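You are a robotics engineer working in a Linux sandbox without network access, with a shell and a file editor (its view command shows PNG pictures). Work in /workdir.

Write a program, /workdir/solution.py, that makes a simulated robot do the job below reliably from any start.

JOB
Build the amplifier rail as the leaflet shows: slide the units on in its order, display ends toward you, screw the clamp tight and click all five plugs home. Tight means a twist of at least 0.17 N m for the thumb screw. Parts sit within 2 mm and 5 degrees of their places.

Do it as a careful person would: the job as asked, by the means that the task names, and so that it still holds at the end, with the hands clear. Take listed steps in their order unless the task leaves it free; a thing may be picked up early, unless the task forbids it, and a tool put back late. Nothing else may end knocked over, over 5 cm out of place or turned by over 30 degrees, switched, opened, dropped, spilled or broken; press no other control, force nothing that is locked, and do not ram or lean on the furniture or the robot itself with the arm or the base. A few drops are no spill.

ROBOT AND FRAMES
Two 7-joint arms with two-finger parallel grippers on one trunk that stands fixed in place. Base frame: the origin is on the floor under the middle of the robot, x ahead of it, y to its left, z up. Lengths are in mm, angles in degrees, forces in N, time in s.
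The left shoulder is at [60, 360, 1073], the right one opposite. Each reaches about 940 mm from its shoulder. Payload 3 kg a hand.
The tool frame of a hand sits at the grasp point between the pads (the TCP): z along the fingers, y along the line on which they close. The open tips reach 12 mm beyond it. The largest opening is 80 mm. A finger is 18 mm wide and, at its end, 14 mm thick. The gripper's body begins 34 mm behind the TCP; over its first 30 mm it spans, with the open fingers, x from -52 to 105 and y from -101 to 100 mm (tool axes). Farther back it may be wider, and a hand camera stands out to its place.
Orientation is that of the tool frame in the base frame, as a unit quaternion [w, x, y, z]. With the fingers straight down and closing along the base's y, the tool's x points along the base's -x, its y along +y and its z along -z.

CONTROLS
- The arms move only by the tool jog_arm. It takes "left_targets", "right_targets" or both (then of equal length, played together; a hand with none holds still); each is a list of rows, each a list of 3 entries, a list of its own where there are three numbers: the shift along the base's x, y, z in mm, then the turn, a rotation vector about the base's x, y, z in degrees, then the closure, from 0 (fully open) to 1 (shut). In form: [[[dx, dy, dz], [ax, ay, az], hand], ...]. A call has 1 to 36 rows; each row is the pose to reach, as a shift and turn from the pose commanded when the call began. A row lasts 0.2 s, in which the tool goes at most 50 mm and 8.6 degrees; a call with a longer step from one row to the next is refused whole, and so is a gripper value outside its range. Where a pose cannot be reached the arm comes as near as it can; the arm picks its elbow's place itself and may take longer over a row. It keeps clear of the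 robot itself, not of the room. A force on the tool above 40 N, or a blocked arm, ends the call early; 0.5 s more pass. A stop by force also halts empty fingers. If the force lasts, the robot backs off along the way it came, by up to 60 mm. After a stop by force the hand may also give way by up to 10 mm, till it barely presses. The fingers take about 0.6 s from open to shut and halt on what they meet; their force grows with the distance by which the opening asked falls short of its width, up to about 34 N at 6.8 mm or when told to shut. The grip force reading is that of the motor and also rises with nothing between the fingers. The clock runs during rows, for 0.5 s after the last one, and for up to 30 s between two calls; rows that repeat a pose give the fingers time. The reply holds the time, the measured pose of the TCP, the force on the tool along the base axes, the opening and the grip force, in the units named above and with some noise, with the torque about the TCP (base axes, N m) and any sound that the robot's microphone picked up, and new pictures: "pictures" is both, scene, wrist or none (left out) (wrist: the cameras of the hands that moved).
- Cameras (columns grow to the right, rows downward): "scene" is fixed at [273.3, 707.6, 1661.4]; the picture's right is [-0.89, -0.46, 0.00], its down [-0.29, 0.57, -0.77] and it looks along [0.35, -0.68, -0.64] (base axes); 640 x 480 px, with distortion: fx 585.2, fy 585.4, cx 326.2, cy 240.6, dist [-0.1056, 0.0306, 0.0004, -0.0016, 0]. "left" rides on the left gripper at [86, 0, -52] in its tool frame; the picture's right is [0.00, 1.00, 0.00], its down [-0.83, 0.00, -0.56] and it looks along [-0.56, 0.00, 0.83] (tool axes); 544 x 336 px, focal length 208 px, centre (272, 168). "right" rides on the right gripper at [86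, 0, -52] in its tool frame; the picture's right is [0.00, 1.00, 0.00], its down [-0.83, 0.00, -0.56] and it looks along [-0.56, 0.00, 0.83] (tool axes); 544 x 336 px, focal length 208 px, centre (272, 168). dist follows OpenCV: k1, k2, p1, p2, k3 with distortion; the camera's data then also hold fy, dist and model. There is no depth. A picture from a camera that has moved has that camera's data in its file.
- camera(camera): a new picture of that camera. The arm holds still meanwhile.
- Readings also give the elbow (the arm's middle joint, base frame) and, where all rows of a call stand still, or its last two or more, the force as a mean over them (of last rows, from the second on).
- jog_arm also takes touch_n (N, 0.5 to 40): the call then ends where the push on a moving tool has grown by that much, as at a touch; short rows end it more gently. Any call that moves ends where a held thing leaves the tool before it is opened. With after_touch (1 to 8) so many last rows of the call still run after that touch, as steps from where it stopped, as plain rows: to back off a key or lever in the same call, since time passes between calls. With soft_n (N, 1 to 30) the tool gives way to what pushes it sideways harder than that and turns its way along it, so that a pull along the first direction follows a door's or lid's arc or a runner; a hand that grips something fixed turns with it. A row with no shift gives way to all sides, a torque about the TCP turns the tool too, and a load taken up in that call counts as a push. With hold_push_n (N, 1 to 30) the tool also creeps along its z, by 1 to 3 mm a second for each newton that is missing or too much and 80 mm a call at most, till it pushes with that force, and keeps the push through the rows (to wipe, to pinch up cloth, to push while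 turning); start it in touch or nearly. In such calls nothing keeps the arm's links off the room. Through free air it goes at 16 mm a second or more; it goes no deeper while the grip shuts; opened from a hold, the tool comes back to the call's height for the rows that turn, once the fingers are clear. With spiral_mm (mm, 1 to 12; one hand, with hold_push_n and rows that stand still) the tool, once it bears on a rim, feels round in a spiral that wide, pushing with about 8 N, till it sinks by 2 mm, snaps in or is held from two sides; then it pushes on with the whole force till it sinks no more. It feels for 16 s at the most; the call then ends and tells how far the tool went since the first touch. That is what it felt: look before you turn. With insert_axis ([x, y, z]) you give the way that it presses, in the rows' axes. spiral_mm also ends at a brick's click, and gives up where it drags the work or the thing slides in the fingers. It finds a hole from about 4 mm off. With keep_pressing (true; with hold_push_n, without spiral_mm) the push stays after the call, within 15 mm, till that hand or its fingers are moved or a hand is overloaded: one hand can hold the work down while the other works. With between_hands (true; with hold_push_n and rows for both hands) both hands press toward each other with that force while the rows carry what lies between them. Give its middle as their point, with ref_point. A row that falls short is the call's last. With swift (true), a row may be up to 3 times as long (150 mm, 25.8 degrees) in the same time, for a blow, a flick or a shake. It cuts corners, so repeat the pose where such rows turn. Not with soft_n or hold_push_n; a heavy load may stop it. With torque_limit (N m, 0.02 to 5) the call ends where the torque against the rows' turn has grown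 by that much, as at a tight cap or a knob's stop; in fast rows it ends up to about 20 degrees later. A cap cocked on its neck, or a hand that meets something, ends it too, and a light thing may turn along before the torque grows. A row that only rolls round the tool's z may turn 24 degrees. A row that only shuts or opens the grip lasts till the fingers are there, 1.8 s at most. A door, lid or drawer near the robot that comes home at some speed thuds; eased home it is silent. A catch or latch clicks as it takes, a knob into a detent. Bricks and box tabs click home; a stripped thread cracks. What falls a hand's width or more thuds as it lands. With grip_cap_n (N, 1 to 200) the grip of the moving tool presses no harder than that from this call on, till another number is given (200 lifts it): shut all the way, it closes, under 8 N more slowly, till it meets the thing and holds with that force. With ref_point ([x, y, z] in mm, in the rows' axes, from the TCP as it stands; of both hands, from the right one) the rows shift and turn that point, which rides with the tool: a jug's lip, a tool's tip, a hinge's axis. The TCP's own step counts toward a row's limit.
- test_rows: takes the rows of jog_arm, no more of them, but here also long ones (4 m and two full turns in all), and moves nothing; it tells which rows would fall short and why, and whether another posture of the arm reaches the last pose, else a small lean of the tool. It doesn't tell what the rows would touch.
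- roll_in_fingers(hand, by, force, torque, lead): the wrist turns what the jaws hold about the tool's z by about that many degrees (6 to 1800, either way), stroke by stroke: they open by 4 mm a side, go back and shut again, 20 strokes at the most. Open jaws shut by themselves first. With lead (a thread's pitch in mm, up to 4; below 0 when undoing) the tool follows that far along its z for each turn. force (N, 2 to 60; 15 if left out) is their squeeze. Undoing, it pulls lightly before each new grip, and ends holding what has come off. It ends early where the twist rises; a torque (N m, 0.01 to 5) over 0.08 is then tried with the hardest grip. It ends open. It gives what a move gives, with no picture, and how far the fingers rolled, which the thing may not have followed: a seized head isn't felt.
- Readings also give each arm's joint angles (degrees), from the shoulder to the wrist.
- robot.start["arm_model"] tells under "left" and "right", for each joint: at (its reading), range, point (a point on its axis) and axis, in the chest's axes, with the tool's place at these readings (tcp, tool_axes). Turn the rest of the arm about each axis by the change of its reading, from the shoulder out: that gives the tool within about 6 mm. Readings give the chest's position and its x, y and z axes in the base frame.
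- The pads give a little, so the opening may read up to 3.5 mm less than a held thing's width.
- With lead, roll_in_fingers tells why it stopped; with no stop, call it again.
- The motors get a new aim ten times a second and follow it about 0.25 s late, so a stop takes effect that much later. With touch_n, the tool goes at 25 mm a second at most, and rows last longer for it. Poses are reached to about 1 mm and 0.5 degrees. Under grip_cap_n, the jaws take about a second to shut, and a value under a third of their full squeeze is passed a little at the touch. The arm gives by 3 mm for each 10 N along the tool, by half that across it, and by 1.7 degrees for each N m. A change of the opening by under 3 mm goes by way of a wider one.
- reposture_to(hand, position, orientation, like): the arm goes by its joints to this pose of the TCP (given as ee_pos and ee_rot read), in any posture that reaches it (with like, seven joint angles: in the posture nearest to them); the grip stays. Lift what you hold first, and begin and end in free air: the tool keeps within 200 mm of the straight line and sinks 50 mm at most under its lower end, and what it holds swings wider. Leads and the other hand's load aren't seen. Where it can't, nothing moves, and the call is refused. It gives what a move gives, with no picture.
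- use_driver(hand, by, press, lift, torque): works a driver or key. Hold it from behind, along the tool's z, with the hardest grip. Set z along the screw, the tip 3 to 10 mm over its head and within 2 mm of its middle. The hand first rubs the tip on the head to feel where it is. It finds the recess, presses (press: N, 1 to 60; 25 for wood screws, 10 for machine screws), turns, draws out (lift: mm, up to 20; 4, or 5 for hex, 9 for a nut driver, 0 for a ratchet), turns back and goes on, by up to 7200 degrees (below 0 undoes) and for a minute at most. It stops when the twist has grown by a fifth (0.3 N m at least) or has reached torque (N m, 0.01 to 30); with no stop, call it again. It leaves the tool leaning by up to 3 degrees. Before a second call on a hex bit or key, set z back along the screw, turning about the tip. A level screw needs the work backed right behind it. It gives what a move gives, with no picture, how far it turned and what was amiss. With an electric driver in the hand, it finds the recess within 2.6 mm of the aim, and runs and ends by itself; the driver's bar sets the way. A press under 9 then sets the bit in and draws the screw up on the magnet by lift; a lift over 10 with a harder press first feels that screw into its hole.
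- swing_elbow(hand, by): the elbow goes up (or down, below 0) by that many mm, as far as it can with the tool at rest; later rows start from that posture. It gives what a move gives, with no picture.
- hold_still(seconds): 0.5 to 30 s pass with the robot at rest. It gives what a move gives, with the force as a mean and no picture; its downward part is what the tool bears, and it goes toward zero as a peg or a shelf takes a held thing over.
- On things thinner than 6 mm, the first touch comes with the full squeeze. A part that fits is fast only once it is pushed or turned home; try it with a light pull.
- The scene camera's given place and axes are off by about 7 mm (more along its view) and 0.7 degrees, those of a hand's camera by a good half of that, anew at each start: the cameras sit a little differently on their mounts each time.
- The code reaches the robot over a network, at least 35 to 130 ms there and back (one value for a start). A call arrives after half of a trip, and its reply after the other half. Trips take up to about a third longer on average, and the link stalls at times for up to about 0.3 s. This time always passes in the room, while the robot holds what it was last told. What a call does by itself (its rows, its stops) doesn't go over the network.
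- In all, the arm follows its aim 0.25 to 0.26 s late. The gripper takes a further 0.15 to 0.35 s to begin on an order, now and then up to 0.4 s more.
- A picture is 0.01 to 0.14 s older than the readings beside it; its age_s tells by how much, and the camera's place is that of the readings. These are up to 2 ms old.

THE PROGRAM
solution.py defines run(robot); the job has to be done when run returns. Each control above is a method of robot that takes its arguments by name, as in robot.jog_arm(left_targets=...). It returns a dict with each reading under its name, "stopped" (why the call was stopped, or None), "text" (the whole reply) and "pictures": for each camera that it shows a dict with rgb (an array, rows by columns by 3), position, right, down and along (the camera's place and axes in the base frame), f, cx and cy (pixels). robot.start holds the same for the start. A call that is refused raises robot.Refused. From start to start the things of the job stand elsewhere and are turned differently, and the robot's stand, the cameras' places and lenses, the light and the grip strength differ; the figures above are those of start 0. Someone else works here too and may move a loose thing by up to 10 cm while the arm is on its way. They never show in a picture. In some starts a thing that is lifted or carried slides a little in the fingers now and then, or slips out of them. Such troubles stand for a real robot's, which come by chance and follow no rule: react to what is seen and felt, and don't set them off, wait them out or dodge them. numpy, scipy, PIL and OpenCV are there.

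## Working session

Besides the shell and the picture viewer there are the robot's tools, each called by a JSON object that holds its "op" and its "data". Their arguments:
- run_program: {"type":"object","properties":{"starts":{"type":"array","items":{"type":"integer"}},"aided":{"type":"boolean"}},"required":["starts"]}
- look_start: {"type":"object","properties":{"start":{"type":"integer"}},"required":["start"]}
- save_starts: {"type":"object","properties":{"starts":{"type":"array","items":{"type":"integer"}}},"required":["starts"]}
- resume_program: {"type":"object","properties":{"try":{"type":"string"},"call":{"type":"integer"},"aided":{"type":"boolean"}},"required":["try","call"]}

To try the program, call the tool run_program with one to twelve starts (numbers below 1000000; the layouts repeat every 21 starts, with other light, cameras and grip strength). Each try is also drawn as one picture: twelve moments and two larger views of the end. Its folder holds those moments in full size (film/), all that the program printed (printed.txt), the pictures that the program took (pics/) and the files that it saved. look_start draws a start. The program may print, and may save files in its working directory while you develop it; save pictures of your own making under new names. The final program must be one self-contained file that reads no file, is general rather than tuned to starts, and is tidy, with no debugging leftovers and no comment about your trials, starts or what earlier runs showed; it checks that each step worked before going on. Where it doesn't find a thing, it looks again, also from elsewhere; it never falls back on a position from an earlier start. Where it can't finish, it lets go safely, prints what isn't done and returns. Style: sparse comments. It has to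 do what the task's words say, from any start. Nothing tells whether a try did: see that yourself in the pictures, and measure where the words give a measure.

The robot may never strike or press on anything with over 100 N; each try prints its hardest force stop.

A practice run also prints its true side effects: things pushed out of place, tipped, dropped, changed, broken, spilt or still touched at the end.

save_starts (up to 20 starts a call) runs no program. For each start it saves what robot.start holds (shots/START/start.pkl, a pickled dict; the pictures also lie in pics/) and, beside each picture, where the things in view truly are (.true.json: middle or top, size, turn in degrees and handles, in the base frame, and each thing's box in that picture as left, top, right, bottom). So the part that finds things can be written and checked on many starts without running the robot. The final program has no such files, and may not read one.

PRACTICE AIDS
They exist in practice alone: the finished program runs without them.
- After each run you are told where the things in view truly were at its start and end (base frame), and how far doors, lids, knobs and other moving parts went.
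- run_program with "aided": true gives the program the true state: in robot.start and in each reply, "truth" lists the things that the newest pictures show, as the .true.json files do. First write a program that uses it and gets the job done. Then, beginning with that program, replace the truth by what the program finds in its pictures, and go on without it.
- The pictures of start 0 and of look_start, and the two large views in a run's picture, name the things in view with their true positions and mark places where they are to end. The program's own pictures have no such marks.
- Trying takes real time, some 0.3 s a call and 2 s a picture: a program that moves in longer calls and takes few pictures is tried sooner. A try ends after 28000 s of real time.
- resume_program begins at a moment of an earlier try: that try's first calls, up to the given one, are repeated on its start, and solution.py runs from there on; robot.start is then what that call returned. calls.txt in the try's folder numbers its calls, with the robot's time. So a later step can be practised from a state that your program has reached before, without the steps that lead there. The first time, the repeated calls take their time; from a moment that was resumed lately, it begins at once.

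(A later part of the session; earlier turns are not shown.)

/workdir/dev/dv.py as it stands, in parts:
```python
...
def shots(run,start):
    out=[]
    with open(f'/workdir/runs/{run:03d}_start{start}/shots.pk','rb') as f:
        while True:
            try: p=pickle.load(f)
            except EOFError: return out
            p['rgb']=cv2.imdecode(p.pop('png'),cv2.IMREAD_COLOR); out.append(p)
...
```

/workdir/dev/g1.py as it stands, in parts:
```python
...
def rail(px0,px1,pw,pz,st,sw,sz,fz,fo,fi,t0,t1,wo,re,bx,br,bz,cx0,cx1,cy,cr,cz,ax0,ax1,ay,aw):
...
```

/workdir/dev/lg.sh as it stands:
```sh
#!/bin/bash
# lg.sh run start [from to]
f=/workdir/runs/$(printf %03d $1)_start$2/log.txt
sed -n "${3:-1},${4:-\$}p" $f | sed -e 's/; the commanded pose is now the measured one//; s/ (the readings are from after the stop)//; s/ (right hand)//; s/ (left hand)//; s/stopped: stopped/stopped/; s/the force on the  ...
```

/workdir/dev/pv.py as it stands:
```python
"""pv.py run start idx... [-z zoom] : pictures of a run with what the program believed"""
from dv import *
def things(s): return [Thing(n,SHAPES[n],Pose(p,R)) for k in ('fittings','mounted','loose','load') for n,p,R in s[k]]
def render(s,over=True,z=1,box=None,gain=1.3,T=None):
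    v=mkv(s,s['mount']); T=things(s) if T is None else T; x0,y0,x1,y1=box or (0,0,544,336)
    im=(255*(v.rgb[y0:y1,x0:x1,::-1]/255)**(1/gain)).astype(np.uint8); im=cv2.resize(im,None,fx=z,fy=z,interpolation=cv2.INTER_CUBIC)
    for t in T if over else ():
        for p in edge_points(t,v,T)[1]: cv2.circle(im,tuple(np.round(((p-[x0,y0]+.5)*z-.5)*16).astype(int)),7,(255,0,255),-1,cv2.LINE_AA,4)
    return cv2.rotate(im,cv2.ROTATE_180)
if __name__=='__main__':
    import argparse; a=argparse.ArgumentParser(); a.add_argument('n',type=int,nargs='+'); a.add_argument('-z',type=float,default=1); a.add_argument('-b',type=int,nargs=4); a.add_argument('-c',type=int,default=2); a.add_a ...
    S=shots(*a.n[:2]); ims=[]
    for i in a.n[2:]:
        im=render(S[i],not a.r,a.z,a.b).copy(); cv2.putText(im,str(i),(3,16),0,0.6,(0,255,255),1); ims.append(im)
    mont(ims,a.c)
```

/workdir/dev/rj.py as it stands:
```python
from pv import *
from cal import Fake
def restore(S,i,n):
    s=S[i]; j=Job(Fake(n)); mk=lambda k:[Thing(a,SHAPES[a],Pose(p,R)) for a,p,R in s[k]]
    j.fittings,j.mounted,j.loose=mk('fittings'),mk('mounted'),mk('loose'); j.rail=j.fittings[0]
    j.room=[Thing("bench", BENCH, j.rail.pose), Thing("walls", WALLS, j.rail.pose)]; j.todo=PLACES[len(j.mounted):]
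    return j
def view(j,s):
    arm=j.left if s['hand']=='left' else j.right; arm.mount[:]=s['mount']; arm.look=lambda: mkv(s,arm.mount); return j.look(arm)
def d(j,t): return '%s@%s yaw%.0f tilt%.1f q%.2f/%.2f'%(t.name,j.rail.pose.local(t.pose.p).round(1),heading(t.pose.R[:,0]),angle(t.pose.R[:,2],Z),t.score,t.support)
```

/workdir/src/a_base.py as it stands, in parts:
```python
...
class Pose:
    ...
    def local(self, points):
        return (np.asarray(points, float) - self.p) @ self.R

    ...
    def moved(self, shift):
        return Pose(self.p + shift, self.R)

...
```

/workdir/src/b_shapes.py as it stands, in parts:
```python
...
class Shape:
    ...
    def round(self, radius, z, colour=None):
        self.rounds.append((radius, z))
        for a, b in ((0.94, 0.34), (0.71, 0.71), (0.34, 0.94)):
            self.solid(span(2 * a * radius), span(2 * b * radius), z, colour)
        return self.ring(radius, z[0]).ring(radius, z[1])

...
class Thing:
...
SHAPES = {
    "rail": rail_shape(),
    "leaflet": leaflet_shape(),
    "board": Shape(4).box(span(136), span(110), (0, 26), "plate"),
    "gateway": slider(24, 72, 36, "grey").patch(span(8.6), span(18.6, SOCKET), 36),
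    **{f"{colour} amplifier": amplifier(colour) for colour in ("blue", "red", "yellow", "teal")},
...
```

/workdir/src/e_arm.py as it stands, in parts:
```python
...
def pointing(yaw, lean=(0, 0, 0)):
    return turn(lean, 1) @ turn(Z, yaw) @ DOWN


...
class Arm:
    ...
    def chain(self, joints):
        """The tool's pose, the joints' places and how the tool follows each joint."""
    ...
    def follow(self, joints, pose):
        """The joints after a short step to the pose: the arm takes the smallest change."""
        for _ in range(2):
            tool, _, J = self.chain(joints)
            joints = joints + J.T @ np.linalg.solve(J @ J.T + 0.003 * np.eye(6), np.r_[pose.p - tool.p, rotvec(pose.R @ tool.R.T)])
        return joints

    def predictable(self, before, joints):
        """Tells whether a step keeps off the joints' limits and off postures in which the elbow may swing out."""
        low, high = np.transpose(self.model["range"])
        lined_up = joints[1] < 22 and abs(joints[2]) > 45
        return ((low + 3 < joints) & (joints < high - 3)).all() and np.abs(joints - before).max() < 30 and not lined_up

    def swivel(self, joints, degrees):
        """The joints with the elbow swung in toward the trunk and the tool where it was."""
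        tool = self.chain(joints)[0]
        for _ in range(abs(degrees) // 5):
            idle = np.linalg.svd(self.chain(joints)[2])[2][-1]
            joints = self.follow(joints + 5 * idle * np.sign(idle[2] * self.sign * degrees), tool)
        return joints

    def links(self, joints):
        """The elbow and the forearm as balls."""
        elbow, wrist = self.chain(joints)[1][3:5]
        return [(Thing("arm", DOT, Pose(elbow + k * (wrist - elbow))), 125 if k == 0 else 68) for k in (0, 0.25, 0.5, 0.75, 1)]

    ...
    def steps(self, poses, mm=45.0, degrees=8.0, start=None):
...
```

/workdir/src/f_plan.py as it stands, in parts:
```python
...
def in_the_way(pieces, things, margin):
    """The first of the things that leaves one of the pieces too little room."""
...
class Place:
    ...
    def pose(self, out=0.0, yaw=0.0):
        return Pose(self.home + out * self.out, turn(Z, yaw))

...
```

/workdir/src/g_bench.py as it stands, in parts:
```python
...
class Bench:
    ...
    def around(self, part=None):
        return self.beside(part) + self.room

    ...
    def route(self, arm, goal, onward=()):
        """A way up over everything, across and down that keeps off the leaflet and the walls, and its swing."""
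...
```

```bash
cd /workdir; f() { W=180 dev/lg.sh "$@" | grep -v "= None *$\|^ \[\|= \[view\|tuck\|None elbow\|= \[[a-z ]*@\|pic [0-9]*$\|views_of\|take_stock\|= None \[\|seen_in\|grasp\|= None w" ; }; f 27 23 1 22;  f 27 23 22 520 | grep -v "^ [a-z]* *[a-z]*@" | cut -c1-150
```

```text
 0 survey 0
 rail@[76.4 -0. 23.1] yaw-90 tilt0 q0.72/0.76
 leaflet@[21.5 216.9 123.6] yaw-97 tilt30 q0.00/0.43
 board@[-142.8 -60.5 13.] yaw-100 tilt0 q0.66/0.48
 gateway@[345.9 60. 18.1] yaw87 tilt0 q0.52/0.58
 blue amplifier@[227.6 -101. 18.8] yaw114 tilt0 q0.82/0.60
 red amplifier@[35.9 -124.1 18.8] yaw97 tilt0 q0.86/0.62
 yellow amplifier@[114. -93.6 18.8] yaw116 tilt0 q0.78/0.64
 teal amplifier@[338. -89.9 18.8] yaw-106 tilt0 q0.77/0.61
 end unit@[190.3 62.4 18.] yaw12 tilt0 q0.62/0.62
 clamp@[491.6 -49.9 10.] yaw-180 tilt0 q0.81/0.60
 screw@[-72.7 -116.8 10.1] yaw154 tilt85 q0.60/0.64
 green plug@[-255.4 -11.7 12.] yaw-156 tilt0 q0.73/0.43
 white plug@[-16.9 -112.3 12.] yaw89 tilt0 q0.66/0.51
 white plug@[136. -30.5 18.] yaw111 tilt0 q0.53/0.60
 white plug@[-3.1 84.5 12.] yaw93 tilt0 q0.59/0.54
 white plug@[-111.9 76.9 12.] yaw166 tilt0 q0.59/0.52 missing [] mounts [-3.68 0.29 -4.28 -0.27 -0.08 0.35] [-0.82 -2.38 -0.8 -0.4 -0.36 0.62] 68s
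 81 slide_on gateway on the rail
 81 plan_shift white plug@[136. -30.5 18.] yaw111 tilt0 q0.53/0.60 3
 81 = [right, grip[0. 4. 19.] z[-0. -0. -1.] w10, pose[420. -135. 0.]] 1s
 81 hover right white plug@[136. -30.5 18.] yaw111 tilt0 q0.53/0.60 grip[0. 4. 19.] z[-0. -0. -1.] w10 3
 119 seen white plug@[135.8 -29.6 18.] yaw109 tilt0 q0.45/0.66
 129 put_down right pose[420. -135. 0.]
 135 = view white plug@[420.8 -135.8 26.1] yaw120 tilt0 q0.53/0.62 grip[0.6 3.3 18.4] z[0. -0. -1.] w10 w 9.7 0s
 141 > r [422.4 -138.3 18.8] load [421.4 -135. 0.5] F [-0.3 0.2 0.3] w 9.7 elbow 328.1 | stopped in row 7: touch
 144 plan_shift end unit@[190.3 62.4 18.] yaw12 tilt0 q0.62/0.62 3
 144 = [right, grip[0. 0. 21.] z[-0. 0. -1.] w72, pose[255. -0. 0.]] 0s
 144 hover right end unit@[190.3 62.4 18.] yaw12 tilt0 q0.62/0.62 grip[0. 0. 21.] z[-0. 0. -1.] w72 3
 151 seen end unit@[190.4 63.1 18.] yaw13 tilt0 q0.74/0.54
 162 put_down right pose[255. -0. 0.]
 167 = view end unit@[254.2 1.2 31.1] yaw60 tilt1 q0.62/0.76 grip[-1.4 0.5 20.2] z[0.01 -0. -1.] w72 w 71.1 0s
 173 > r [255.7 0.1 20.4] load [254.6 1.3 0.2] F [0.6 0.3 0.4] w 71.1 elbow 283.0 | stopped in row 8: touch
 176 plan_shift yellow amplifier@[114. -93.6 18.8] yaw116 tilt0 q0.78/0.64 3
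 176 = [right, grip[0. 0. 21.] z[0. -0. -1.] w12, pose[135. -150. 0.]] 0s
 176 hover right yellow amplifier@[114. -93.6 18.8] yaw116 tilt0 q0.78/0.64 grip[0. 0. 21.] z[0. -0. -1.] w12 3
 181 seen yellow amplifier@[113.9 -93. 18.8] yaw116 tilt0 q0.80/0.71
 192 put_down right pose[135. -150. 0.]
 197 = view yellow amplifier@[135.3 -150. 33.4] yaw160 tilt0 q0.78/0.75 grip[0.6 0.4 20.7] z[-0. 0. -1.] w12 w 11.2 0s
 203 > r [135.4 -150.6 21.4] load [135.3 -150. 0.7] F [-0.4 0.3 -0.8] w 11.3 elbow 239.7 | stopped in row 7: touch
 207 plan_shift white plug@[-3.1 84.5 12.] yaw93 tilt0 q0.59/0.54 3
 207 plan_shift white plug@[-3.1 84.5 12.] yaw93 tilt0 q0.59/0.54 1.5
 207 plan_shift screw@[-72.7 -116.8 10.1] yaw154 tilt85 q0.60/0.64 3
 207 plan_shift screw@[-72.7 -116.8 10.1] yaw154 tilt85 q0.60/0.64 1.5
 207 plan_shift white plug@[-3.1 84.5 12.] yaw93 tilt0 q0.59/0.54 3
 207 plan_shift white plug@[-3.1 84.5 12.] yaw93 tilt0 q0.59/0.54 1.5
 207 plan_shift screw@[-72.7 -116.8 10.1] yaw154 tilt85 q0.60/0.64 3
 207 plan_shift screw@[-72.7 -116.8 10.1] yaw154 tilt85 q0.60/0.64 1.5
 207 hover right gateway@[345.9 60. 18.1] yaw87 tilt0 q0.52/0.58 grip[0. 0. 27.] z[0. 0. -1.] w72 3
 231 seen gateway@[345.4 59.2 18.1] yaw87 tilt0 q0.50/0.61
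 251 = view gateway@[145.3 -0. 47.] yaw-90 tilt1 q0.52/0.77 grip[1.7 -0.5 27.1] z[-0.01 0. -1.] w72 w 71.7 0s
 251 set_on gateway on the rail 0
 257 > r [147. -0.6 42.3] load [145.3 -0. 15.2] F [-0.7 -0.6 -0.3] w 71.7 elbow 256.2 | stopped in row 11: touch
 258 slide gateway on the rail
 270 > r [13.6 -0.3 42.3] load [12. 0.3 15.2] F [-1.1 -1.8 1.1] w 71.7 elbow 199.7 | stopped in row 25: touch
 274 = gateway@[11.9 0.4 32.7] yaw-90 tilt0 q0.41/0.72 0s
 274 slide_on blue amplifier on the rail
 274 plan_shift white plug@[-2.3 84.2 12.] yaw93 tilt0 q0.59/0.54 3
 274 plan_shift white plug@[-2.3 84.2 12.] yaw93 tilt0 q0.59/0.54 1.5
 274 plan_shift screw@[-71.7 -117.2 10.1] yaw154 tilt85 q0.60/0.64 3
 274 plan_shift screw@[-71.7 -117.2 10.1] yaw154 tilt85 q0.60/0.64 1.5
 274 plan_shift white plug@[-2.3 84.2 12.] yaw93 tilt0 q0.59/0.54 3
 274 plan_shift white plug@[-2.3 84.2 12.] yaw93 tilt0 q0.59/0.54 1.5
 274 plan_shift screw@[-71.7 -117.2 10.1] yaw154 tilt85 q0.60/0.64 3
 274 plan_shift screw@[-71.7 -117.2 10.1] yaw154 tilt85 q0.60/0.64 1.5
 274 hover right blue amplifier@[228.6 -101.2 18.8] yaw114 tilt0 q0.82/0.60 grip[5. 0. 27.] z[0. 0. -1.] w72 3
 300 seen blue amplifier@[229.3 -101.8 18.8] yaw113 tilt0 q0.90/0.69
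 317 = view blue amplifier@[145.7 0.4 48.7] yaw-90 tilt1 q0.82/0.74 grip[5.2 -0.5 27.8] z[-0. 0. -1.] w72 w 71.6 0s
 317 set_on blue amplifier on the rail 0
 324 > r [151.8 -0.8 43.5] load [146.5 -0.3 15.7] F [-0.5 -0.6 -0.2] w 71.6 elbow 257.6 | stopped in row 10: touch
 324 slide blue amplifier on the rail
 336 > r [35.2 -0.1 43.4] load [30. 0.3 15.6] F [-0.3 -0.1 -0.5] w 71.6 elbow 209.0 | stopped in row 22: touch
 339 = blue amplifier@[29.7 0.3 33.5] yaw-90 tilt0 q0.87/0.75 0s
 339 slide_on red amplifier on the rail
 339 plan_shift white plug@[-2.5 84.2 12.] yaw93 tilt0 q0.59/0.54 3
 339 plan_shift white plug@[-2.5 84.2 12.] yaw93 tilt0 q0.59/0.54 1.5
 339 plan_shift screw@[-71.7 -117.3 10.1] yaw154 tilt85 q0.60/0.64 3
 339 plan_shift screw@[-71.7 -117.3 10.1] yaw154 tilt85 q0.60/0.64 1.5
 339 plan_shift white plug@[-2.5 84.2 12.] yaw93 tilt0 q0.59/0.54 3
 339 plan_shift white plug@[-2.5 84.2 12.] yaw93 tilt0 q0.59/0.54 1.5
 339 plan_shift screw@[-71.7 -117.3 10.1] yaw154 tilt85 q0.60/0.64 3
 339 plan_shift screw@[-71.7 -117.3 10.1] yaw154 tilt85 q0.60/0.64 1.5
 339 hover right red amplifier@[36.9 -124.3 18.8] yaw97 tilt0 q0.86/0.62 grip[5. 0. 27.] z[0. 0. -1.] w72 3
 364 seen red amplifier@[37.3 -125. 18.8] yaw96 tilt0 q0.98/0.68
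 384 = view red amplifier@[146.1 -0.5 48.2] yaw-90 tilt1 q0.86/0.70 grip[5.1 -0.3 25.9] z[0.01 0. -1.] w72 w 71.2 0s
 384 set_on red amplifier on the rail 0
 390 > r [150.2 -1.3 41.6] load [145.1 -1.1 15.7] F [-0.4 -0.1 0.3] w 71.2 elbow 259.0 | stopped in row 11: touch
 391 slide red amplifier on the rail
 401 > r [47.1 -0.5 41.6] load [42. -0.3 15.7] F [-0.4 -1.1 -0.1] w 71.2 elbow 216.2 | stopped in row 22: touch
 405 = red amplifier@[41.7 0.3 33.8] yaw-90 tilt0 q0.97/0.87 0s
 405 slide_on yellow amplifier on the rail
 405 plan_shift white plug@[-2.3 83.9 12.] yaw93 tilt0 q0.59/0.54 3
 405 plan_shift white plug@[-2.3 83.9 12.] yaw93 tilt0 q0.59/0.54 1.5
 405 plan_shift screw@[-71.6 -117.6 10.1] yaw154 tilt85 q0.60/0.64 3
 405 plan_shift screw@[-71.6 -117.6 10.1] yaw154 tilt85 q0.60/0.64 1.5
 405 plan_shift white plug@[-2.3 83.9 12.] yaw93 tilt0 q0.59/0.54 3
 405 plan_shift white plug@[-2.3 83.9 12.] yaw93 tilt0 q0.59/0.54 1.5
 405 plan_shift screw@[-71.6 -117.6 10.1] yaw154 tilt85 q0.60/0.64 3
 405 plan_shift screw@[-71.6 -117.6 10.1] yaw154 tilt85 q0.60/0.64 1.5
 405 hover right yellow amplifier@[136.5 -150.4 18.8] yaw160 tilt0 q0.00/0.00 grip[5. 0. 27.] z[0. 0. -1.] w72 3
 425 seen yellow amplifier@[137.4 -150.6 18.8] yaw160 tilt0 q1.00/0.74
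 443 = view yellow amplifier@[147. 0.2 47.1] yaw-90 tilt0 q0.00/0.76 grip[6.1 -0.6 26.3] z[-0. 0. -1.] w72 w 71.5 0s
 443 set_on yellow amplifier on the rail 0
 449 > r [152.5 -0.7 41.7] load [146.6 -0.2 15.4] F [0.4 -0.7 -0.1] w 71.5 elbow 261.1 | stopped in row 10: touch
 449 slide yellow amplifier on the rail
 460 > r [59.6 -0.3 42.1] load [53.7 0.1 15.8] F [-0.7 -0.8 -0.1] w 71.5 elbow 221.6 | stopped in row 23: touch
 463 = yellow amplifier@[54.2 0.1 33.6] yaw-90 tilt0 q0.95/0.86 0s
 463 slide_on teal amplifier on the rail
 463 plan_shift white plug@[-2.6 84.2 12.] yaw93 tilt0 q0.59/0.54 3
 463 plan_shift white plug@[-2.6 84.2 12.] yaw93 tilt0 q0.59/0.54 1.5
 463 plan_shift screw@[-71.9 -117.3 10.1] yaw154 tilt85 q0.60/0.64 3
 463 plan_shift screw@[-71.9 -117.3 10.1] yaw154 tilt85 q0.60/0.64 1.5
 463 plan_shift white plug@[-2.6 84.2 12.] yaw93 tilt0 q0.59/0.54 3
 463 plan_shift white plug@[-2.6 84.2 12.] yaw93 tilt0 q0.59/0.54 1.5
 463 plan_shift screw@[-71.9 -117.3 10.1] yaw154 tilt85 q0.60/0.64 3
 463 plan_shift screw@[-71.9 -117.3 10.1] yaw154 tilt85 q0.60/0.64 1.5
 463 hover right teal amplifier@[338.8 -89.9 18.8] yaw-106 tilt0 q0.77/0.61 grip[5. 0. 27.] z[0. 0. -1.] w72 3
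 483 seen teal amplifier@[338.1 -89.3 18.8] yaw-107 tilt0 q1.02/0.80
 498 = view teal amplifier@[145.5 0.2 48.7] yaw-90 tilt1 q0.77/0.72 grip[5.5 -0.5 26.4] z[-0. -0. -1.] w72 w 71.6 0s
 498 set_on teal amplifier on the rail 0
 504 > r [151.3 0.3 43.5] load [145.8 0.9 17.1] F [-0.2 -0.2 -0.3] w 71.6 elbow 264.9 | stopped in row 9: touch
 505 = view teal amplifier@[146.1 1.9 44.1] yaw-90 tilt0 q0.77/0.73 grip[5.5 -0.5 26.5] z[-0. -0. -1.] w72 w 71.6 0s
 511 > r [151.2 -1.1 42.2] load [145.7 -0.5 15.8] F [-0.1 -1. 0.5] w 71.6 elbow 265.7 | stopped in row 11: touch
 512 slide teal amplifier on the rail
 521 > r [71.6 -0.7 42.2] load [66. -0.1 15.8] F [-0.9 -0.7 -1.] w 71.6 elbow 230.1 | stopped in row 20: touch
 524 = teal amplifier@[65.8 0.3 33.6] yaw-91 tilt1 q0.91/0.73 0s
 524 slide_on end unit on the rail
 524 plan_shift white plug@[-2.4 84.1 12.] yaw93 tilt0 q0.59/0.54 3
 524 plan_shift white plug@[-2.4 84.1 12.] yaw93 tilt0 q0.59/0.54 1.5
 524 plan_shift screw@[-71.6 -117.5 10.1] yaw154 tilt85 q0.60/0.64 3
 524 plan_shift screw@[-71.6 -117.5 10.1] yaw154 tilt85 q0.60/0.64 1.5
 524 plan_shift white plug@[-2.4 84.1 12.] yaw93 tilt0 q0.59/0.54 3
 524 plan_shift white plug@[-2.4 84.1 12.] yaw93 tilt0 q0.59/0.54 1.5
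 524 plan_shift screw@[-71.6 -117.5 10.1] yaw154 tilt85 q0.60/0.64 3
 524 plan_shift screw@[-71.6 -117.5 10.1] yaw154 tilt85 q0.60/0.64 1.5
 524 hover right end unit@[255.5 1.3 18.] yaw60 tilt0 q0.00/0.00 grip[5. 0. 27.] z[0. 0. -1.] w72 3
 542 seen end unit@[255.6 1.1 18.] yaw59 tilt0 q0.90/0.58
 555 > r [228.6 3.9 92.9] load [230.9 -0.9 65.3] F [0.1 0.3 0.2] w 0.0 elbow 275.2 | stopped in row 8: the held thing left the tool
 555 !! stopped in row 8: the held thing left the tool
 555 recover stopped in row 8: the held thing left the tool
 574 = end unit@[81.3 0.3 33.] yaw-91 tilt1 q0.13/0.25 0s
 574 slide_on end unit on the rail
 574 plan_shift white plug@[-2.4 84.1 12.] yaw93 tilt0 q0.59/0.54 3
 574 plan_shift white plug@[-2.4 84.1 12.] yaw93 tilt0 q0.59/0.54 1.5
 574 plan_shift screw@[-71.6 -117.5 10.1] yaw154 tilt85 q0.60/0.64 3
 574 plan_shift screw@[-71.6 -117.5 10.1] yaw154 tilt85 q0.60/0.64 1.5
 574 plan_shift white plug@[-2.4 84.1 12.] yaw93 tilt0 q0.59/0.54 3
 574 plan_shift white plug@[-2.4 84.1 12.] yaw93 tilt0 q0.59/0.54 1.5
 574 plan_shift screw@[-71.6 -117.5 10.1] yaw154 tilt85 q0.60/0.64 3
 574 plan_shift screw@[-71.6 -117.5 10.1] yaw154 tilt85 q0.60/0.64 1.5
 574 plan_shift end unit@[236.3 37.2 6.] yaw66 tilt90 q0.82/0.72 3
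 574 = [right, grip[-10.1 10.8 18.] z[0.71 -0.71 -0.] w36, pose[253.1 -6.2 36.]] 1s
 574 hover right end unit@[236.3 37.2 6.] yaw66 tilt90 q0.82/0.72 grip[-10.1 10.8 18.] z[0.71 -0.71 -0.] w36 3
 596 seen end unit@[235.5 37.4 6.] yaw67 tilt90 q0.69/0.67
 607 put_down right pose[253.1 -6.2 36.]
 607 !! no free way for the arm
 607 !! no free way for the arm
 607 recover no free way for the arm
 611 put_away right
 624 > r [273.7 -9.3 98.3] load [253. -12.7 87.7] F [-0.3 -0.8 0.] w 35.0 elbow 382.8 | the right forearm leant on something, up to 43 N stopped in ro
 624 !! stopped in row 4: the arm was blocked
 624 !! stopped in row 4: the arm was blocked
 624 recover stopped in row 4: the arm was blocked
 627 put_away right
 639 > r [277.6 -8.1 46.8] load [256.8 -11.4 36.4] F [-0.2 0.9 -0.6] w 35.0 elbow 333.5 | stopped in row 8: touch
 642 slide_on end unit on the rail
 642 plan_shift white plug@[-2.4 84.1 12.] yaw93 tilt0 q0.59/0.54 3
 642 plan_shift white plug@[-2.4 84.1 12.] yaw93 tilt0 q0.59/0.54 1.5
 642 plan_shift screw@[-71.6 -117.5 10.1] yaw154 tilt85 q0.60/0.64 3
 642 plan_shift screw@[-71.6 -117.5 10.1] yaw154 tilt85 q0.60/0.64 1.5
 642 plan_shift white plug@[-2.4 84.1 12.] yaw93 tilt0 q0.59/0.54 3
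 642 plan_shift white plug@[-2.4 84.1 12.] yaw93 tilt0 q0.59/0.54 1.5
 642 plan_shift screw@[-71.6 -117.5 10.1] yaw154 tilt85 q0.60/0.64 3
 642 plan_shift screw@[-71.6 -117.5 10.1] yaw154 tilt85 q0.60/0.64 1.5
 642 plan_shift end unit@[270.6 0.2 36.] yaw40 tilt90 q0.00/0.00 3
 642 = [right, grip[0. 10. 18.] z[0. -1. -0.] w12, pose[288. 0. 36.]] 2s
 642 hover right end unit@[270.6 0.2 36.] yaw40 tilt90 q0.00/0.00 grip[0. 10. 18.] z[0. -1. -0.] w12 3
 662 seen end unit@[271.1 0.4 36.] yaw39 tilt90 q0.86/0.83
 672 put_down right pose[288. 0. 36.]
 680 = view end unit@[269. 1.6 49.7] yaw-180 tilt91 q0.00/0.68 grip[0.5 8.8 17.9] z[-0. -1. 0.02] w12 w 11.8 0s
 685 > r [270.3 -0.7 46.4] load [288.3 -0.4 37.7] F [0.1 -0.2 0.4] w 11.8 elbow 272.5 | stopped in row 8: touch
 689 plan_shift white plug@[-2.4 84.1 12.] yaw93 tilt0 q0.59/0.54 3
 689 plan_shift white plug@[-2.4 84.1 12.] yaw93 tilt0 q0.59/0.54 1.5
 689 plan_shift screw@[-71.6 -117.5 10.1] yaw154 tilt85 q0.60/0.64 3
 689 plan_shift screw@[-71.6 -117.5 10.1] yaw154 tilt85 q0.60/0.64 1.5
 689 plan_shift white plug@[-2.4 84.1 12.] yaw93 tilt0 q0.59/0.54 3
 689 plan_shift white plug@[-2.4 84.1 12.] yaw93 tilt0 q0.59/0.54 1.5
 689 plan_shift screw@[-71.6 -117.5 10.1] yaw154 tilt85 q0.60/0.64 3
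 689 plan_shift screw@[-71.6 -117.5 10.1] yaw154 tilt85 q0.60/0.64 1.5
 689 plan_shift end unit@[270.3 -0.5 36.] yaw180 tilt90 q0.00/0.00 3
 689 = [right, grip[0. 15. 24.2] z[-0. -0.77 -0.64] w12, pose[270. 0. 0.]] 0s
 689 hover right end unit@[270.3 -0.5 36.] yaw180 tilt90 q0.00/0.00 grip[0. 15. 24.2] z[-0. -0.77 -0.64] w12 3
 712 seen end unit@[271.4 -2.5 36.] yaw179 tilt90 q0.77/0.76
 722 put_down right pose[270. 0. 0.]
 734 = view end unit@[269.2 0.4 30.2] yaw60 tilt1 q0.00/0.71 grip[-0.5 15.4 24.6] z[0. -0.78 -0.63] w12 w 11.7 0s
 737 > r [262.9 -14.1 23.6] load [270.2 -0.5 -0.9] F [0.4 -0.4 0.4] w 11.7 elbow 111.7 | stopped in row 9: touch
 741 plan_shift white plug@[-2.4 84.1 12.] yaw93 tilt0 q0.59/0.54 3
 741 plan_shift white plug@[-2.4 84.1 12.] yaw93 tilt0 q0.59/0.54 1.5
 741 plan_shift screw@[-71.6 -117.5 10.1] yaw154 tilt85 q0.60/0.64 3
 741 plan_shift screw@[-71.6 -117.5 10.1] yaw154 tilt85 q0.60/0.64 1.5
 741 plan_shift white plug@[-2.4 84.1 12.] yaw93 tilt0 q0.59/0.54 3
 741 plan_shift white plug@[-2.4 84.1 12.] yaw93 tilt0 q0.59/0.54 1.5
 741 plan_shift screw@[-71.6 -117.5 10.1] yaw154 tilt85 q0.60/0.64 3
 741 plan_shift screw@[-71.6 -117.5 10.1] yaw154 tilt85 q0.60/0.64 1.5
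 741 hover right end unit@[270.2 -0.5 18.] yaw60 tilt0 q0.00/0.00 grip[5. 0. 27.] z[0. 0. -1.] w72 3
 763 seen end unit@[270. -0.7 18.] yaw60 tilt0 q0.85/0.66
 782 = view end unit@[146.9 -1.5 47.6] yaw-90 tilt1 q0.00/0.60 grip[4.5 0.5 25.8] z[-0.02 0. -1.] w72 w 71.5 0s
 782 set_on end unit on the rail 0
 788 > r [151.2 -0.5 41.1] load [146.6 -1. 15.3] F [0.4 0. -0.2] w 71.5 elbow 197.9 | stopped in row 11: touch
 789 slide end unit on the rail
 797 > r [83.6 0.7 41.4] load [79.2 0.3 15.6] F [0.3 -0.9 -0.5] w 71.5 elbow 176.7 | stopped in row 19: touch
 801 = end unit@[90.4 0.3 33.] yaw-90 tilt0 q0.40/0.36 0s
 801 !! the end unit on the rail is not in its place
 801 recover the end unit on the rail is not in its place
 813 = end unit@[77.9 0.6 33.3] yaw-90 tilt1 q0.54/0.63 0s
 882 slide_on end unit on the rail
 882 hover right end unit@[77.9 0.6 33.3] yaw-90 tilt1 q0.54/0.63 grip[5. 0. 27.] z[0. 0. -1.] w72 0.5
 892 seen end unit@[77.3 1.4 32.7] yaw-90 tilt0 q0.72/0.74
 902 slide end unit on the rail
 905 > r [80.7 0.8 41.] load [77. 0.7 14.3] F [-0.1 -1.3 0.2] w 71.4 elbow 197.9 | stopped in row 11: touch
 908 = end unit@[77.8 0.1 32.7] yaw-90 tilt0 q0.71/0.74 0s
 908 slide_on clamp on the rail
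 908 plan_shift white plug@[-2.5 84. 12.] yaw93 tilt0 q0.59/0.54 3
 908 plan_shift white plug@[-2.5 84. 12.] yaw93 tilt0 q0.59/0.54 1.5
 908 plan_shift screw@[-71.9 -117.4 10.1] yaw154 tilt85 q0.60/0.64 3
 908 plan_shift screw@[-71.9 -117.4 10.1] yaw154 tilt85 q0.60/0.64 1.5
 908 plan_shift white plug@[-2.5 84. 12.] yaw93 tilt0 q0.59/0.54 3
 908 plan_shift white plug@[-2.5 84. 12.] yaw93 tilt0 q0.59/0.54 1.5
 908 plan_shift screw@[-71.9 -117.4 10.1] yaw154 tilt85 q0.60/0.64 3
 908 plan_shift screw@[-71.9 -117.4 10.1] yaw154 tilt85 q0.60/0.64 1.5
 908 hover right clamp@[492.4 -50. 10.] yaw-180 tilt0 q0.81/0.60 grip[5. 0. 17.] z[0. 0. -1.] w50 3
 925 seen clamp@[492.7 -49.3 10.] yaw-179 tilt0 q0.83/0.67
 942 = view clamp@[145. 1.2 39.3] yaw-90 tilt1 q0.81/0.68 grip[5.5 -1. 15.7] z[-0.02 0. -1.] w50 w 49.3 0s
 942 set_on clamp on the rail 0
 947 > r [150.7 -0.9 31.7] load [145.2 0.1 16.1] F [0. -0.2 -0.8] w 49.3 elbow 227.5 | stopped in row 10: touch
 948 slide clamp on the rail
 956 > r [99.8 -0.6 31.9] load [94.4 0.3 16.2] F [0.4 -2. 0.4] w 49.3 elbow 207.4 | stopped in row 19: touch
 959 = clamp@[93.5 0.1 24.8] yaw-91 tilt1 q0.59/0.76 0s
 959 screw_tight screw in the clamp
 959 stand_screw screw in the clamp
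 959 plan_shift screw@[-71.7 -117.7 10.1] yaw154 tilt85 q0.60/0.64 3
 959 plan_shift screw@[-71.7 -117.7 10.1] yaw154 tilt85 q0.60/0.64 1.5
 959 plan_shift screw@[-71.7 -117.7 10.1] yaw154 tilt85 q0.60/0.64 0.5
 959 plan_shift screw@[-71.7 -117.7 10.1] yaw154 tilt85 q0.60/0.64 1.5
 959 plan_shift screw@[-71.7 -117.7 10.1] yaw154 tilt85 q0.60/0.64 0.5
 959 plan_shift white plug@[-15.9 -113.1 12.] yaw89 tilt0 q0.66/0.51 3
 959 = [right, grip[0. -0. 19.] z[-0. 0. -1.] w10, pose[15. -150. 0.]] 0s
 959 hover right white plug@[-15.9 -113.1 12.] yaw89 tilt0 q0.66/0.51 grip[0. -0. 19.] z[-0. 0. -1.] w10 3
 973 seen white plug@[-15.8 -112.5 12.] yaw88 tilt0 q0.65/0.71
 983 put_down right pose[15. -150. 0.]
 989 = view white plug@[15.5 -149.2 25.] yaw159 tilt1 q0.66/0.53 grip[0.6 -0.2 19.2] z[-0. -0.03 -1.] w10 w 9.7 0s
 995 > r [14.8 -150. 19.9] load [15.1 -149.5 0.7] F [-0.9 0.3 0.5] w 9.7 elbow 162.3 | stopped in row 8: touch
 998 plan_shift screw@[-71.7 -117.7 10.1] yaw154 tilt85 q0.60/0.64 3
 998 plan_shift screw@[-71.7 -117.7 10.1] yaw154 tilt85 q0.60/0.64 1.5
 998 plan_shift screw@[-71.7 -117.7 10.1] yaw154 tilt85 q0.60/0.64 0.5
 998 plan_shift screw@[-71.7 -117.7 10.1] yaw154 tilt85 q0.60/0.64 1.5
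 998 plan_shift screw@[-71.7 -117.7 10.1] yaw154 tilt85 q0.60/0.64 0.5
 998 plan_shift white plug@[15.1 -149.5 12.] yaw160 tilt0 q0.00/0.00 3
 998 = [right, grip[0. 0. 19.] z[0. 0. -1.] w10, pose[15. -150. 0.]] 0s
 998 hover right white plug@[15.1 -149.5 12.] yaw160 tilt0 q0.00/0.00 grip[0. 0. 19.] z[0. 0. -1.] w10 3
 1013 seen white plug@[14.8 -149.4 12.] yaw159 tilt0 q0.61/0.68
 1023 put_down right pose[15. -150. 0.]
 1027 = view white plug@[14.5 -148.8 24.8] yaw160 tilt0 q0.00/0.54 grip[0.5 -0.1 18.5] z[-0. 0. -1.] w10 w 9.5 0s
 1033 > r [15.9 -150.7 18.9] load [16.1 -150.3 0.4] F [0. 0.4 1.1] w 9.5 elbow 162.5 | stopped in row 8: touch
 1036 plan_shift screw@[-71.7 -117.7 10.1] yaw154 tilt85 q0.60/0.64 3
 1036 plan_shift screw@[-71.7 -117.7 10.1] yaw154 tilt85 q0.60/0.64 1.5
 1036 plan_shift screw@[-71.7 -117.7 10.1] yaw154 tilt85 q0.60/0.64 0.5
 1036 plan_shift screw@[-71.7 -117.7 10.1] yaw154 tilt85 q0.60/0.64 1.5
 1036 plan_shift screw@[-71.7 -117.7 10.1] yaw154 tilt85 q0.60/0.64 0.5
 1036 plan_shift white plug@[16.1 -150.3 12.] yaw160 tilt0 q0.00/0.00 3
 1036 = [right, grip[0. 0. 19.] z[0. 0. -1.] w10, pose[15. -150. 0.]] 0s
 1036 hover right white plug@[16.1 -150.3 12.] yaw160 tilt0 q0.00/0.00 grip[0. 0. 19.] z[0. 0. -1.] w10 3
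 1052 seen white plug@[15.5 -150. 12.] yaw159 tilt0 q0.51/0.66
 1062 put_down right pose[15. -150. 0.]
 1066 = view white plug@[14.8 -149.6 25.9] yaw160 tilt2 q0.00/0.48 grip[0.6 -1. 20.5] z[-0. 0.03 -1.] w10 w 9.8 0s
 1072 > r [14.5 -149.8 20.8] load [15.6 -149.7 0.3] F [-0.7 0.1 0.2] w 9.8 elbow 159.0 | stopped in row 9: touch
 1076 plan_shift screw@[-71.7 -117.7 10.1] yaw154 tilt85 q0.60/0.64 3
 1076 plan_shift screw@[-71.7 -117.7 10.1] yaw154 tilt85 q0.60/0.64 1.5
 1076 plan_shift screw@[-71.7 -117.7 10.1] yaw154 tilt85 q0.60/0.64 0.5
 1076 plan_shift screw@[-71.7 -117.7 10.1] yaw154 tilt85 q0.60/0.64 1.5
 1076 plan_shift screw@[-71.7 -117.7 10.1] yaw154 tilt85 q0.60/0.64 0.5
 1076 plan_shift white plug@[15.6 -149.7 12.] yaw160 tilt0 q0.00/0.00 3
 1076 = [right, grip[0. 0. 19.] z[0. 0. -1.] w10, pose[15. -150. 0.]] 0s
 1076 hover right white plug@[15.6 -149.7 12.] yaw160 tilt0 q0.00/0.00 grip[0. 0. 19.] z[0. 0. -1.] w10 3
 1091 seen white plug@[16.5 -150.2 12.] yaw159 tilt0 q0.60/0.62
```

```bash
cd /workdir; f() { W=180 dev/lg.sh "$@" | grep -v "= None *$\|^ \[\|= \[view\|tuck\|None elbow\|= \[[a-z ]*@\|pic [0-9]*$\|views_of\|take_stock\|= None \[\|seen_in\|grasp\|= None w\|plan_shift\|put_down\|^ [a-z]* *[a-z]*@" ; }; f 27 23 860 1130 | cut -c1-140 | head -70; echo ......; f 27 30 1 420 | grep -v "set_on\|slide \|: touch$\|seen " | cut -c1-150 | head -120
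```

```text
 1759 !! the screw cannot be gripped where it lies
 1759 !! the screw cannot be gripped where it lies
 1759 recover the screw cannot be gripped where it lies
 1795 screw_tight screw in the clamp
 1795 stand_screw screw in the clamp
 1795 = [right, grip[-5. 0. 62.2] z[0.94 0. -0.35] w24, pose[9.6 -108.3 3.1]] 1s
 1795 hover right screw@[-71.7 -117.8 10.7] yaw154 tilt85 q0.58/0.66 grip[-5. 0. 62.2] z[0.94 0. -0.35] w24 0.5
 1810 seen screw@[-72.4 -118.3 10.] yaw154 tilt85 q0.42/0.75
 1826 = view screw@[0.7 -135.8 22.8] yaw160 tilt78 q0.58/0.63 grip[-4.2 0.4 61.6] z[0.93 -0. -0.36] w24 w 22.9 0s
 1830 > r [-10.3 -165.2 19.3] load [9.5 -109. 3.] F [-0.4 0.4 0.3] w 22.9 elbow 204.0 | stopped in row 8: touch
 1834 hover right screw@[-0.1 -135.7 8.8] yaw160 tilt79 q0.00/0.00 grip[-3.4 0. 51.7] z[0.56 0. -0.83] w23 3
 1844 seen screw@[1.9 -134.2 8.8] yaw157 tilt79 q0.31/0.14
 1844 !! the screw is not where it was
 1844 !! the screw is not where it was
 1844 !! the screw is not where it was
 1844 recover the screw is not where it was
 1859 screw_tight screw in the clamp
 1859 stand_screw screw in the clamp
 1859 hover right screw@[2.5 -135.1 8.8] yaw162 tilt79 q0.61/0.66 grip[-3.4 0. 51.7] z[0.56 0. -0.83] w23 3
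 1872 seen screw@[4.6 -135.3 8.8] yaw158 tilt79 q0.69/0.56
 1890 = view screw@[94.8 1.5 79.8] yaw-60 tilt1 q0.61/0.56 grip[-3.5 -0.4 51.] z[0.57 0. -0.82] w23 w 22.4 0s
 1890 over_hole screw in the clamp 30
 1893 = view screw@[93.9 0.3 68.9] yaw-60 tilt0 q0.61/0.57 grip[-3.5 -0.4 50.9] z[0.57 0. -0.82] w23 w 22.4 0s
 1896 = None load [93.9 -0. 36.9] 0s
 1900 > r [91.3 -2.3 70.4] load [94.2 -0. 19.5] F [-0.7 0.2 -0.1] w 22.4 elbow 149.3 | stopped in row 20: touch
 1907 = screw@[93.1 0.2 47.4] yaw-90 tilt1 q0.67/0.74 0s
 1980 > r [94.1 -0.6 70.] load F [0.2 0.4 0.4] w 35.6 elbow 186.5 | fingers rolled: 1110.0 strokes: 7
 1987 = screw@[93.1 0.1 44.4] yaw-90 tilt1 q0.66/0.77 0s
 2068 > r [94.4 -0.3 67.6] load F [0.1 0.1 -0.2] w 35.5 elbow 228.9 | fingers rolled: 1052.0 strokes: 8 stopped: the twist at the wrist rose
 2072 = screw@[93.2 0. 41.4] yaw-90 tilt1 q0.67/0.80 0s
 2072 plug_in white plug in the teal amplifier
 2072 = [left, grip[6. 0. 19.] z[-0.26 -0. -0.97] w18, pose[165. -150. 0.]] 0s
 2072 hover left white plug@[-110.7 76.5 12.] yaw166 tilt0 q0.59/0.52 grip[6. 0. 19.] z[-0.26 -0. -0.97] w18 3
 2113 seen white plug@[-109.5 76.4 12.] yaw166 tilt0 q0.71/0.54
 2129 = view white plug@[166.5 -150.1 25.8] yaw-160 tilt0 q0.59/0.48 grip[5.4 -1.2 20.2] z[-0.26 -0. -0.97] w18 w 17.4 0s
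 2135 > l [164.9 -154.8 19.2] load [164.2 -149.3 -1.] F [0.6 0.2 -1.2] w 17.4 elbow -147.8 | stopped in row 9: touch
 2138 !! the white plug cannot be gripped where it lies
 2138 recover the white plug cannot be gripped where it lies
 2179 = white plug@[66.2 23.1 55.3] yaw-90 tilt0 q0.10/0.27 0s
 2179 plug_in white plug in the teal amplifier
 2179 !! the white plug cannot be gripped where it lies
 2179 recover the white plug cannot be gripped where it lies
 2209 = white plug@[66.5 23. 62.5] yaw-90 tilt1 q0.11/0.20 0s
 2209 plug_in white plug in the teal amplifier
 2209 !! the white plug cannot be gripped where it lies
 2209 recover the white plug cannot be gripped where it lies
 2245 = white plug@[66.3 22.7 64.] yaw-90 tilt0 q0.23/0.33 0s
 2245 plug_in white plug in the teal amplifier
 2245 !! the white plug cannot be gripped where it lies
 2245 recover the white plug cannot be gripped where it lies
 2280 = white plug@[66.9 22.5 54.7] yaw-90 tilt1 q0.14/0.25 0s
 2355 plug_in white plug in the teal amplifier
 2355 !! the white plug cannot be gripped where it lies
 2355 recover the white plug cannot be gripped where it lies
......
 0 survey 0
 84 slide_on gateway on the rail
 84 = [right, grip[0. 0. 21.] z[0. -0. -1.] w12, pose[165. -150. -0.]] 0s
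 84 hover right end unit@[172. -78.7 18.] yaw142 tilt0 q0.72/0.61 grip[0. 0. 21.] z[0. -0. -1.] w12 3
 139 = view end unit@[164.5 -149.9 31.] yaw141 tilt0 q0.72/0.72 grip[-0.1 0.6 21.4] z[0. 0. -1.] w12 w 11.7 0s
 147 = [right, grip[-10. -0. 32.5] z[1. 0. -0.05] w12, pose[-50.4 -105.8 3.1]] 2s
 147 hover right screw@[119.2 56.1 10.4] yaw29 tilt87 q0.56/0.64 grip[-10. -0. 32.5] z[1. 0. -0.05] w12 3
 169 = view screw@[-74.7 -119.5 23.3] yaw120 tilt78 q0.56/0.54 grip[-10.9 -0. 32.5] z[1. -0. -0.07] w12 w 10.7 0s
 178 = [right, grip[0. -0. 22.] z[0. 0. -1.] w10, pose[-195. -150. -0.]] 1s
 178 hover right white plug@[47.2 46. 18.] yaw148 tilt0 q0.55/0.66 grip[0. -0. 22.] z[0. 0. -1.] w10 3
 201 = view white plug@[-194.1 -149. 26.] yaw180 tilt1 q0.55/0.62 grip[0.2 -0.1 22.3] z[-0. -0.02 -1.] w10 w 9.6 0s
 210 = [right, grip[0. -0. 19.] z[-0. 0. -1.] w10, pose[375. 30. -0.]] 0s
 210 hover right white plug@[198.1 29.1 12.] yaw156 tilt0 q0.63/0.56 grip[0. -0. 19.] z[-0. 0. -1.] w10 3
 232 = view white plug@[375.4 30.4 26.2] yaw120 tilt1 q0.63/0.50 grip[0. 0.5 19.3] z[-0. -0.02 -1.] w10 w 9.8 0s
 242 hover right gateway@[39.1 -109.2 18.1] yaw48 tilt0 q0.50/0.61 grip[0. 0. 27.] z[0. 0. -1.] w72 3
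 267 = view gateway@[145.9 -0.8 46.6] yaw-90 tilt1 q0.50/0.73 grip[0.1 0.1 26.7] z[0.02 -0. -1.] w72 w 71.5 0s
 289 = gateway@[13.1 0.3 32.9] yaw-90 tilt0 q0.37/0.75 0s
 289 slide_on blue amplifier on the rail
 289 hover right blue amplifier@[487.2 -77.3 18.8] yaw15 tilt0 q0.93/0.61 grip[5. 0. 27.] z[0. 0. -1.] w72 3
 315 = view blue amplifier@[145.1 0.7 47.9] yaw-90 tilt1 q0.93/0.69 grip[4.9 0.2 27.1] z[0.01 0. -1.] w72 w 71.6 0s
 337 = blue amplifier@[30.9 0.1 33.8] yaw-91 tilt1 q0.51/0.64 0s
 337 slide_on red amplifier on the rail
 337 hover right red amplifier@[261.2 9.3 18.8] yaw2 tilt0 q0.82/0.61 grip[5. 0. 27.] z[0. 0. -1.] w72 3
 367 = view red amplifier@[145.4 0.7 48.4] yaw-89 tilt0 q0.82/0.71 grip[5.5 -0.1 27.2] z[0.01 -0. -1.] w72 w 71.5 0s
 387 = red amplifier@[41.8 0.5 33.4] yaw-90 tilt0 q0.97/0.84 0s
 387 slide_on yellow amplifier on the rail
 387 hover right yellow amplifier@[288.2 -68.7 18.8] yaw18 tilt0 q0.87/0.61 grip[5. 0. 27.] z[0. 0. -1.] w72 3
 406 > r [251.8 -46.2 92.1] load [250.9 -51.5 65.4] F [0.9 0.6 0.1] w 0.0 elbow 225.6 | stopped in row 8: the held thing left the tool
 406 !! stopped in row 8: the held thing left the tool
 406 recover stopped in row 8: the held thing left the tool
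 425 slide_on yellow amplifier on the rail
 425 = [right, grip[13.3 21.5 18.] z[-0.77 -0.64 0.] w36, pose[344.4 -62.9 36.]] 4s
 425 hover right yellow amplifier@[294.6 -75.7 6.] yaw-6 tilt90 q0.89/0.77 grip[13.3 21.5 18.] z[-0.77 -0.64 0.] w36 3
 439 !! the yellow amplifier is not where it was
 439 !! the yellow amplifier is not where it was
 439 recover the yellow amplifier is not where it was
 457 slide_on yellow amplifier on the rail
 457 = [right, grip[10.3 21.5 18.] z[-0.77 -0.64 -0.] w36, pose[389.4 -107.9 36.]] 12s
 457 hover right yellow amplifier@[379.2 -114.9 6.] yaw27 tilt90 q0.99/0.72 grip[10.3 21.5 18.] z[-0.77 -0.64 -0.] w36 3
 492 !! no free way for the arm
 492 !! no free way for the arm
 492 recover no free way for the arm
 496 put_away right
 524 slide_on yellow amplifier on the rail
 524 = [right, grip[0. 3. 24.3] z[-0. -0.57 -0.82] w12, pose[375. -120. -0.]] 8s
 524 hover right yellow amplifier@[374.8 -120.2 36.] yaw120 tilt90 q0.00/0.00 grip[0. 3. 24.3] z[-0. -0.57 -0.82] w12 3
 542 !! the yellow amplifier lies the other way round
 542 recover the yellow amplifier lies the other way round
 609 slide_on yellow amplifier on the rail
 609 = [right, grip[13.2 0. 19.8] z[-0.97 0. 0.26] w18, pose[41.8 -152.1 5.]] 0s
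 609 hover right white plug@[-44.5 13.5 5.] yaw81 tilt90 q0.52/0.73 grip[13.2 0. 19.8] z[-0.97 0. 0.26] w18 3
 645 = view white plug@[31.1 -150. 18.8] yaw86 tilt92 q0.52/0.57 grip[13.6 -0. 19.7] z[-0.96 0. 0.28] w18 w 17.0 0s
 654 = [right, grip[0. -3. 24.3] z[0. 0.57 -0.82] w12, pose[375. -120. -0.]] 0s
 654 hover right yellow amplifier@[374.8 -119.6 36.] yaw-61 tilt90 q0.00/0.00 grip[0. -3. 24.3] z[0. 0.57 -0.82] w12 3
 680 = view yellow amplifier@[375. -119. 34.8] yaw-60 tilt4 q0.00/0.76 grip[-0. -3.7 22.2] z[-0. 0.52 -0.85] w12 w 11.9 0s
 688 hover right yellow amplifier@[375.6 -120.2 18.8] yaw-60 tilt0 q0.00/0.00 grip[5. 0. 27.] z[0. 0. -1.] w72 3
 695 !! the yellow amplifier lies the other way round
 695 recover the yellow amplifier lies the other way round
 695 slide_on yellow amplifier on the rail
 695 hover right yellow amplifier@[374.3 -119.3 18.8] yaw120 tilt0 q0.00/0.00 grip[5. 0. 27.] z[0. 0. -1.] w72 3
 724 = view yellow amplifier@[145.7 0.9 49.1] yaw-90 tilt0 q0.00/0.68 grip[5.2 -0. 26.9] z[0. 0. -1.] w72 w 71.7 0s
 745 = yellow amplifier@[53.9 -0.1 33.5] yaw-90 tilt0 q0.95/0.83 0s
 745 slide_on teal amplifier on the rail
 745 hover right teal amplifier@[483.3 71.7 18.8] yaw-11 tilt0 q0.92/0.63 grip[5. 0. 27.] z[0. 0. -1.] w72 3
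 768 = view teal amplifier@[145.7 0.9 48.1] yaw-90 tilt0 q0.92/0.71 grip[4.3 -0.2 25.8] z[0.01 0. -1.] w72 w 71.1 0s
 788 = teal amplifier@[65.9 0.4 33.3] yaw-90 tilt0 q0.93/0.76 0s
 788 slide_on end unit on the rail
 788 hover right end unit@[165.7 -150.2 18.] yaw140 tilt0 q0.00/0.00 grip[5. 0. 27.] z[0. 0. -1.] w72 3
 814 = view end unit@[145.3 -0.1 47.4] yaw-90 tilt1 q0.00/0.64 grip[4.8 0.2 27.3] z[-0. -0.01 -1.] w72 w 71.7 0s
 821 = view end unit@[146.1 1.6 45.5] yaw-90 tilt1 q0.00/0.65 grip[4.8 0.2 27.3] z[-0. -0.01 -1.] w72 w 71.7 0s
 841 = end unit@[78.2 0.2 32.6] yaw-90 tilt0 q0.78/0.73 0s
 841 slide_on clamp on the rail
 841 hover right clamp@[262.7 -137.5 10.] yaw-59 tilt0 q0.77/0.59 grip[-5. 0. 17.] z[0. 0. -1.] w50 3
 869 = view clamp@[145.6 0.4 39.5] yaw90 tilt1 q0.77/0.69 grip[-5.6 0.6 16.3] z[0.03 -0. -1.] w50 w 49.6 0s
 887 = clamp@[93.2 0.3 24.9] yaw-90 tilt1 q0.55/0.65 0s
 887 screw_tight screw in the clamp
 887 stand_screw screw in the clamp
 887 hover right screw@[-73.8 -120.3 8.8] yaw120 tilt79 q0.00/0.00 grip[-3.4 0. 51.7] z[0.56 0. -0.83] w23 3
 910 = view screw@[93.7 1.6 78.1] yaw60 tilt4 q0.00/0.70 grip[-3.2 0.1 52.1] z[0.5 0. -0.87] w23 w 22.6 0s
 910 over_hole screw in the clamp 150
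```

```bash
cd /workdir/dev; python - <<'E'
from rj import *
import time
S=shots(27,21); s=S[17]; print(s['joints'],s['elbow'],s['tcp'])
j=restore(S,17,21); a=j.right; a.joints=s['joints']; a.aim=a.pose=Pose(s['tcp']+[0,0,30],s['R']); a.opening=80
j.loose.append(Thing('red amplifier',SHAPES['red amplifier'],Pose(*s['load'][0][1:]).moved(-13*Z)))
a.home=j.rail.pose * Pose([350, -90, 190], pointing(90))
print(np.array(a.model['range']).T)
t0=time.time(); print(j.route(a,a.home),time.time()-t0)
up=a.aim.moved(60*Z)
tall=[t for t in j.around() if t.name in('leaflet','walls')]
for sw in (0,35,-35,70,-70):
    q=a.swivel(a.follow(a.follow(a.joints,a.aim),up),sw); print(sw,q.round())
    for p in a.steps([Pose([*a.home.p[:2],a.home.p[2]],a.home.R)],40,10,up):
        b,q=q,a.follow(q,p); w=in_the_way(a.links(q),tall+j.room[:1],0)
        if w or not a.predictable(b,q): print('   fail',p.p.round(),q.round(),w and w.name,j.rail.pose.local(a.chain(q)[1][3]).round()); break
E
grep -n "leant" ../runs/027_start23/calls.txt | cut -c1-600; sed -n 1,3p ../runs/027_start23/calls.txt | cut -c1-300
```

```text
[   9.9   32.8   13.6  121.3  121.8    3.3 -141.4] [ 291.3 -299.  1293.9] [ 574.26401822 -186.82491054  777.5072833 ]
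[[-164.  -99. -164.    6. -164.  -33. -209.]
 [ 164.   99.  164.  174.  164.  179.  119.]]
([<dv.Pose object at 0x7f239110e090>, <dv.Pose object at 0x7f239110e3f0>, <dv.Pose object at 0x7f239110dbb0>], 35) 0.04990530014038086
0 [ -11.   22.   38.  133.   85.   -4. -105.]
   fail [ 584. -220.  878.] [ -3.  15.  22. 139.  47.   5. -63.] None [ 301. -505.  617.]
35 [  12.   18.   14.  133.   91.    3. -106.]
   fail [ 584. -220.  878.] [ 11.  15.   9. 138.  57.   8. -70.] None [ 280. -511.  618.]
-35 [-24.  25.  50. 137.  65.  -9. -88.]
   fail [ 584. -220.  878.] [  2.  15.  18. 139.  55.   6. -69.] None [ 293. -509.  618.]
70 [  36.   18.  -11.  133.   94.   10. -105.]
-70 [-25.  25.  50. 140.  54. -10. -78.]
1 3.3 s jog_arm
2 4.1 s jog_arm
3 6.3 s jog_arm
```

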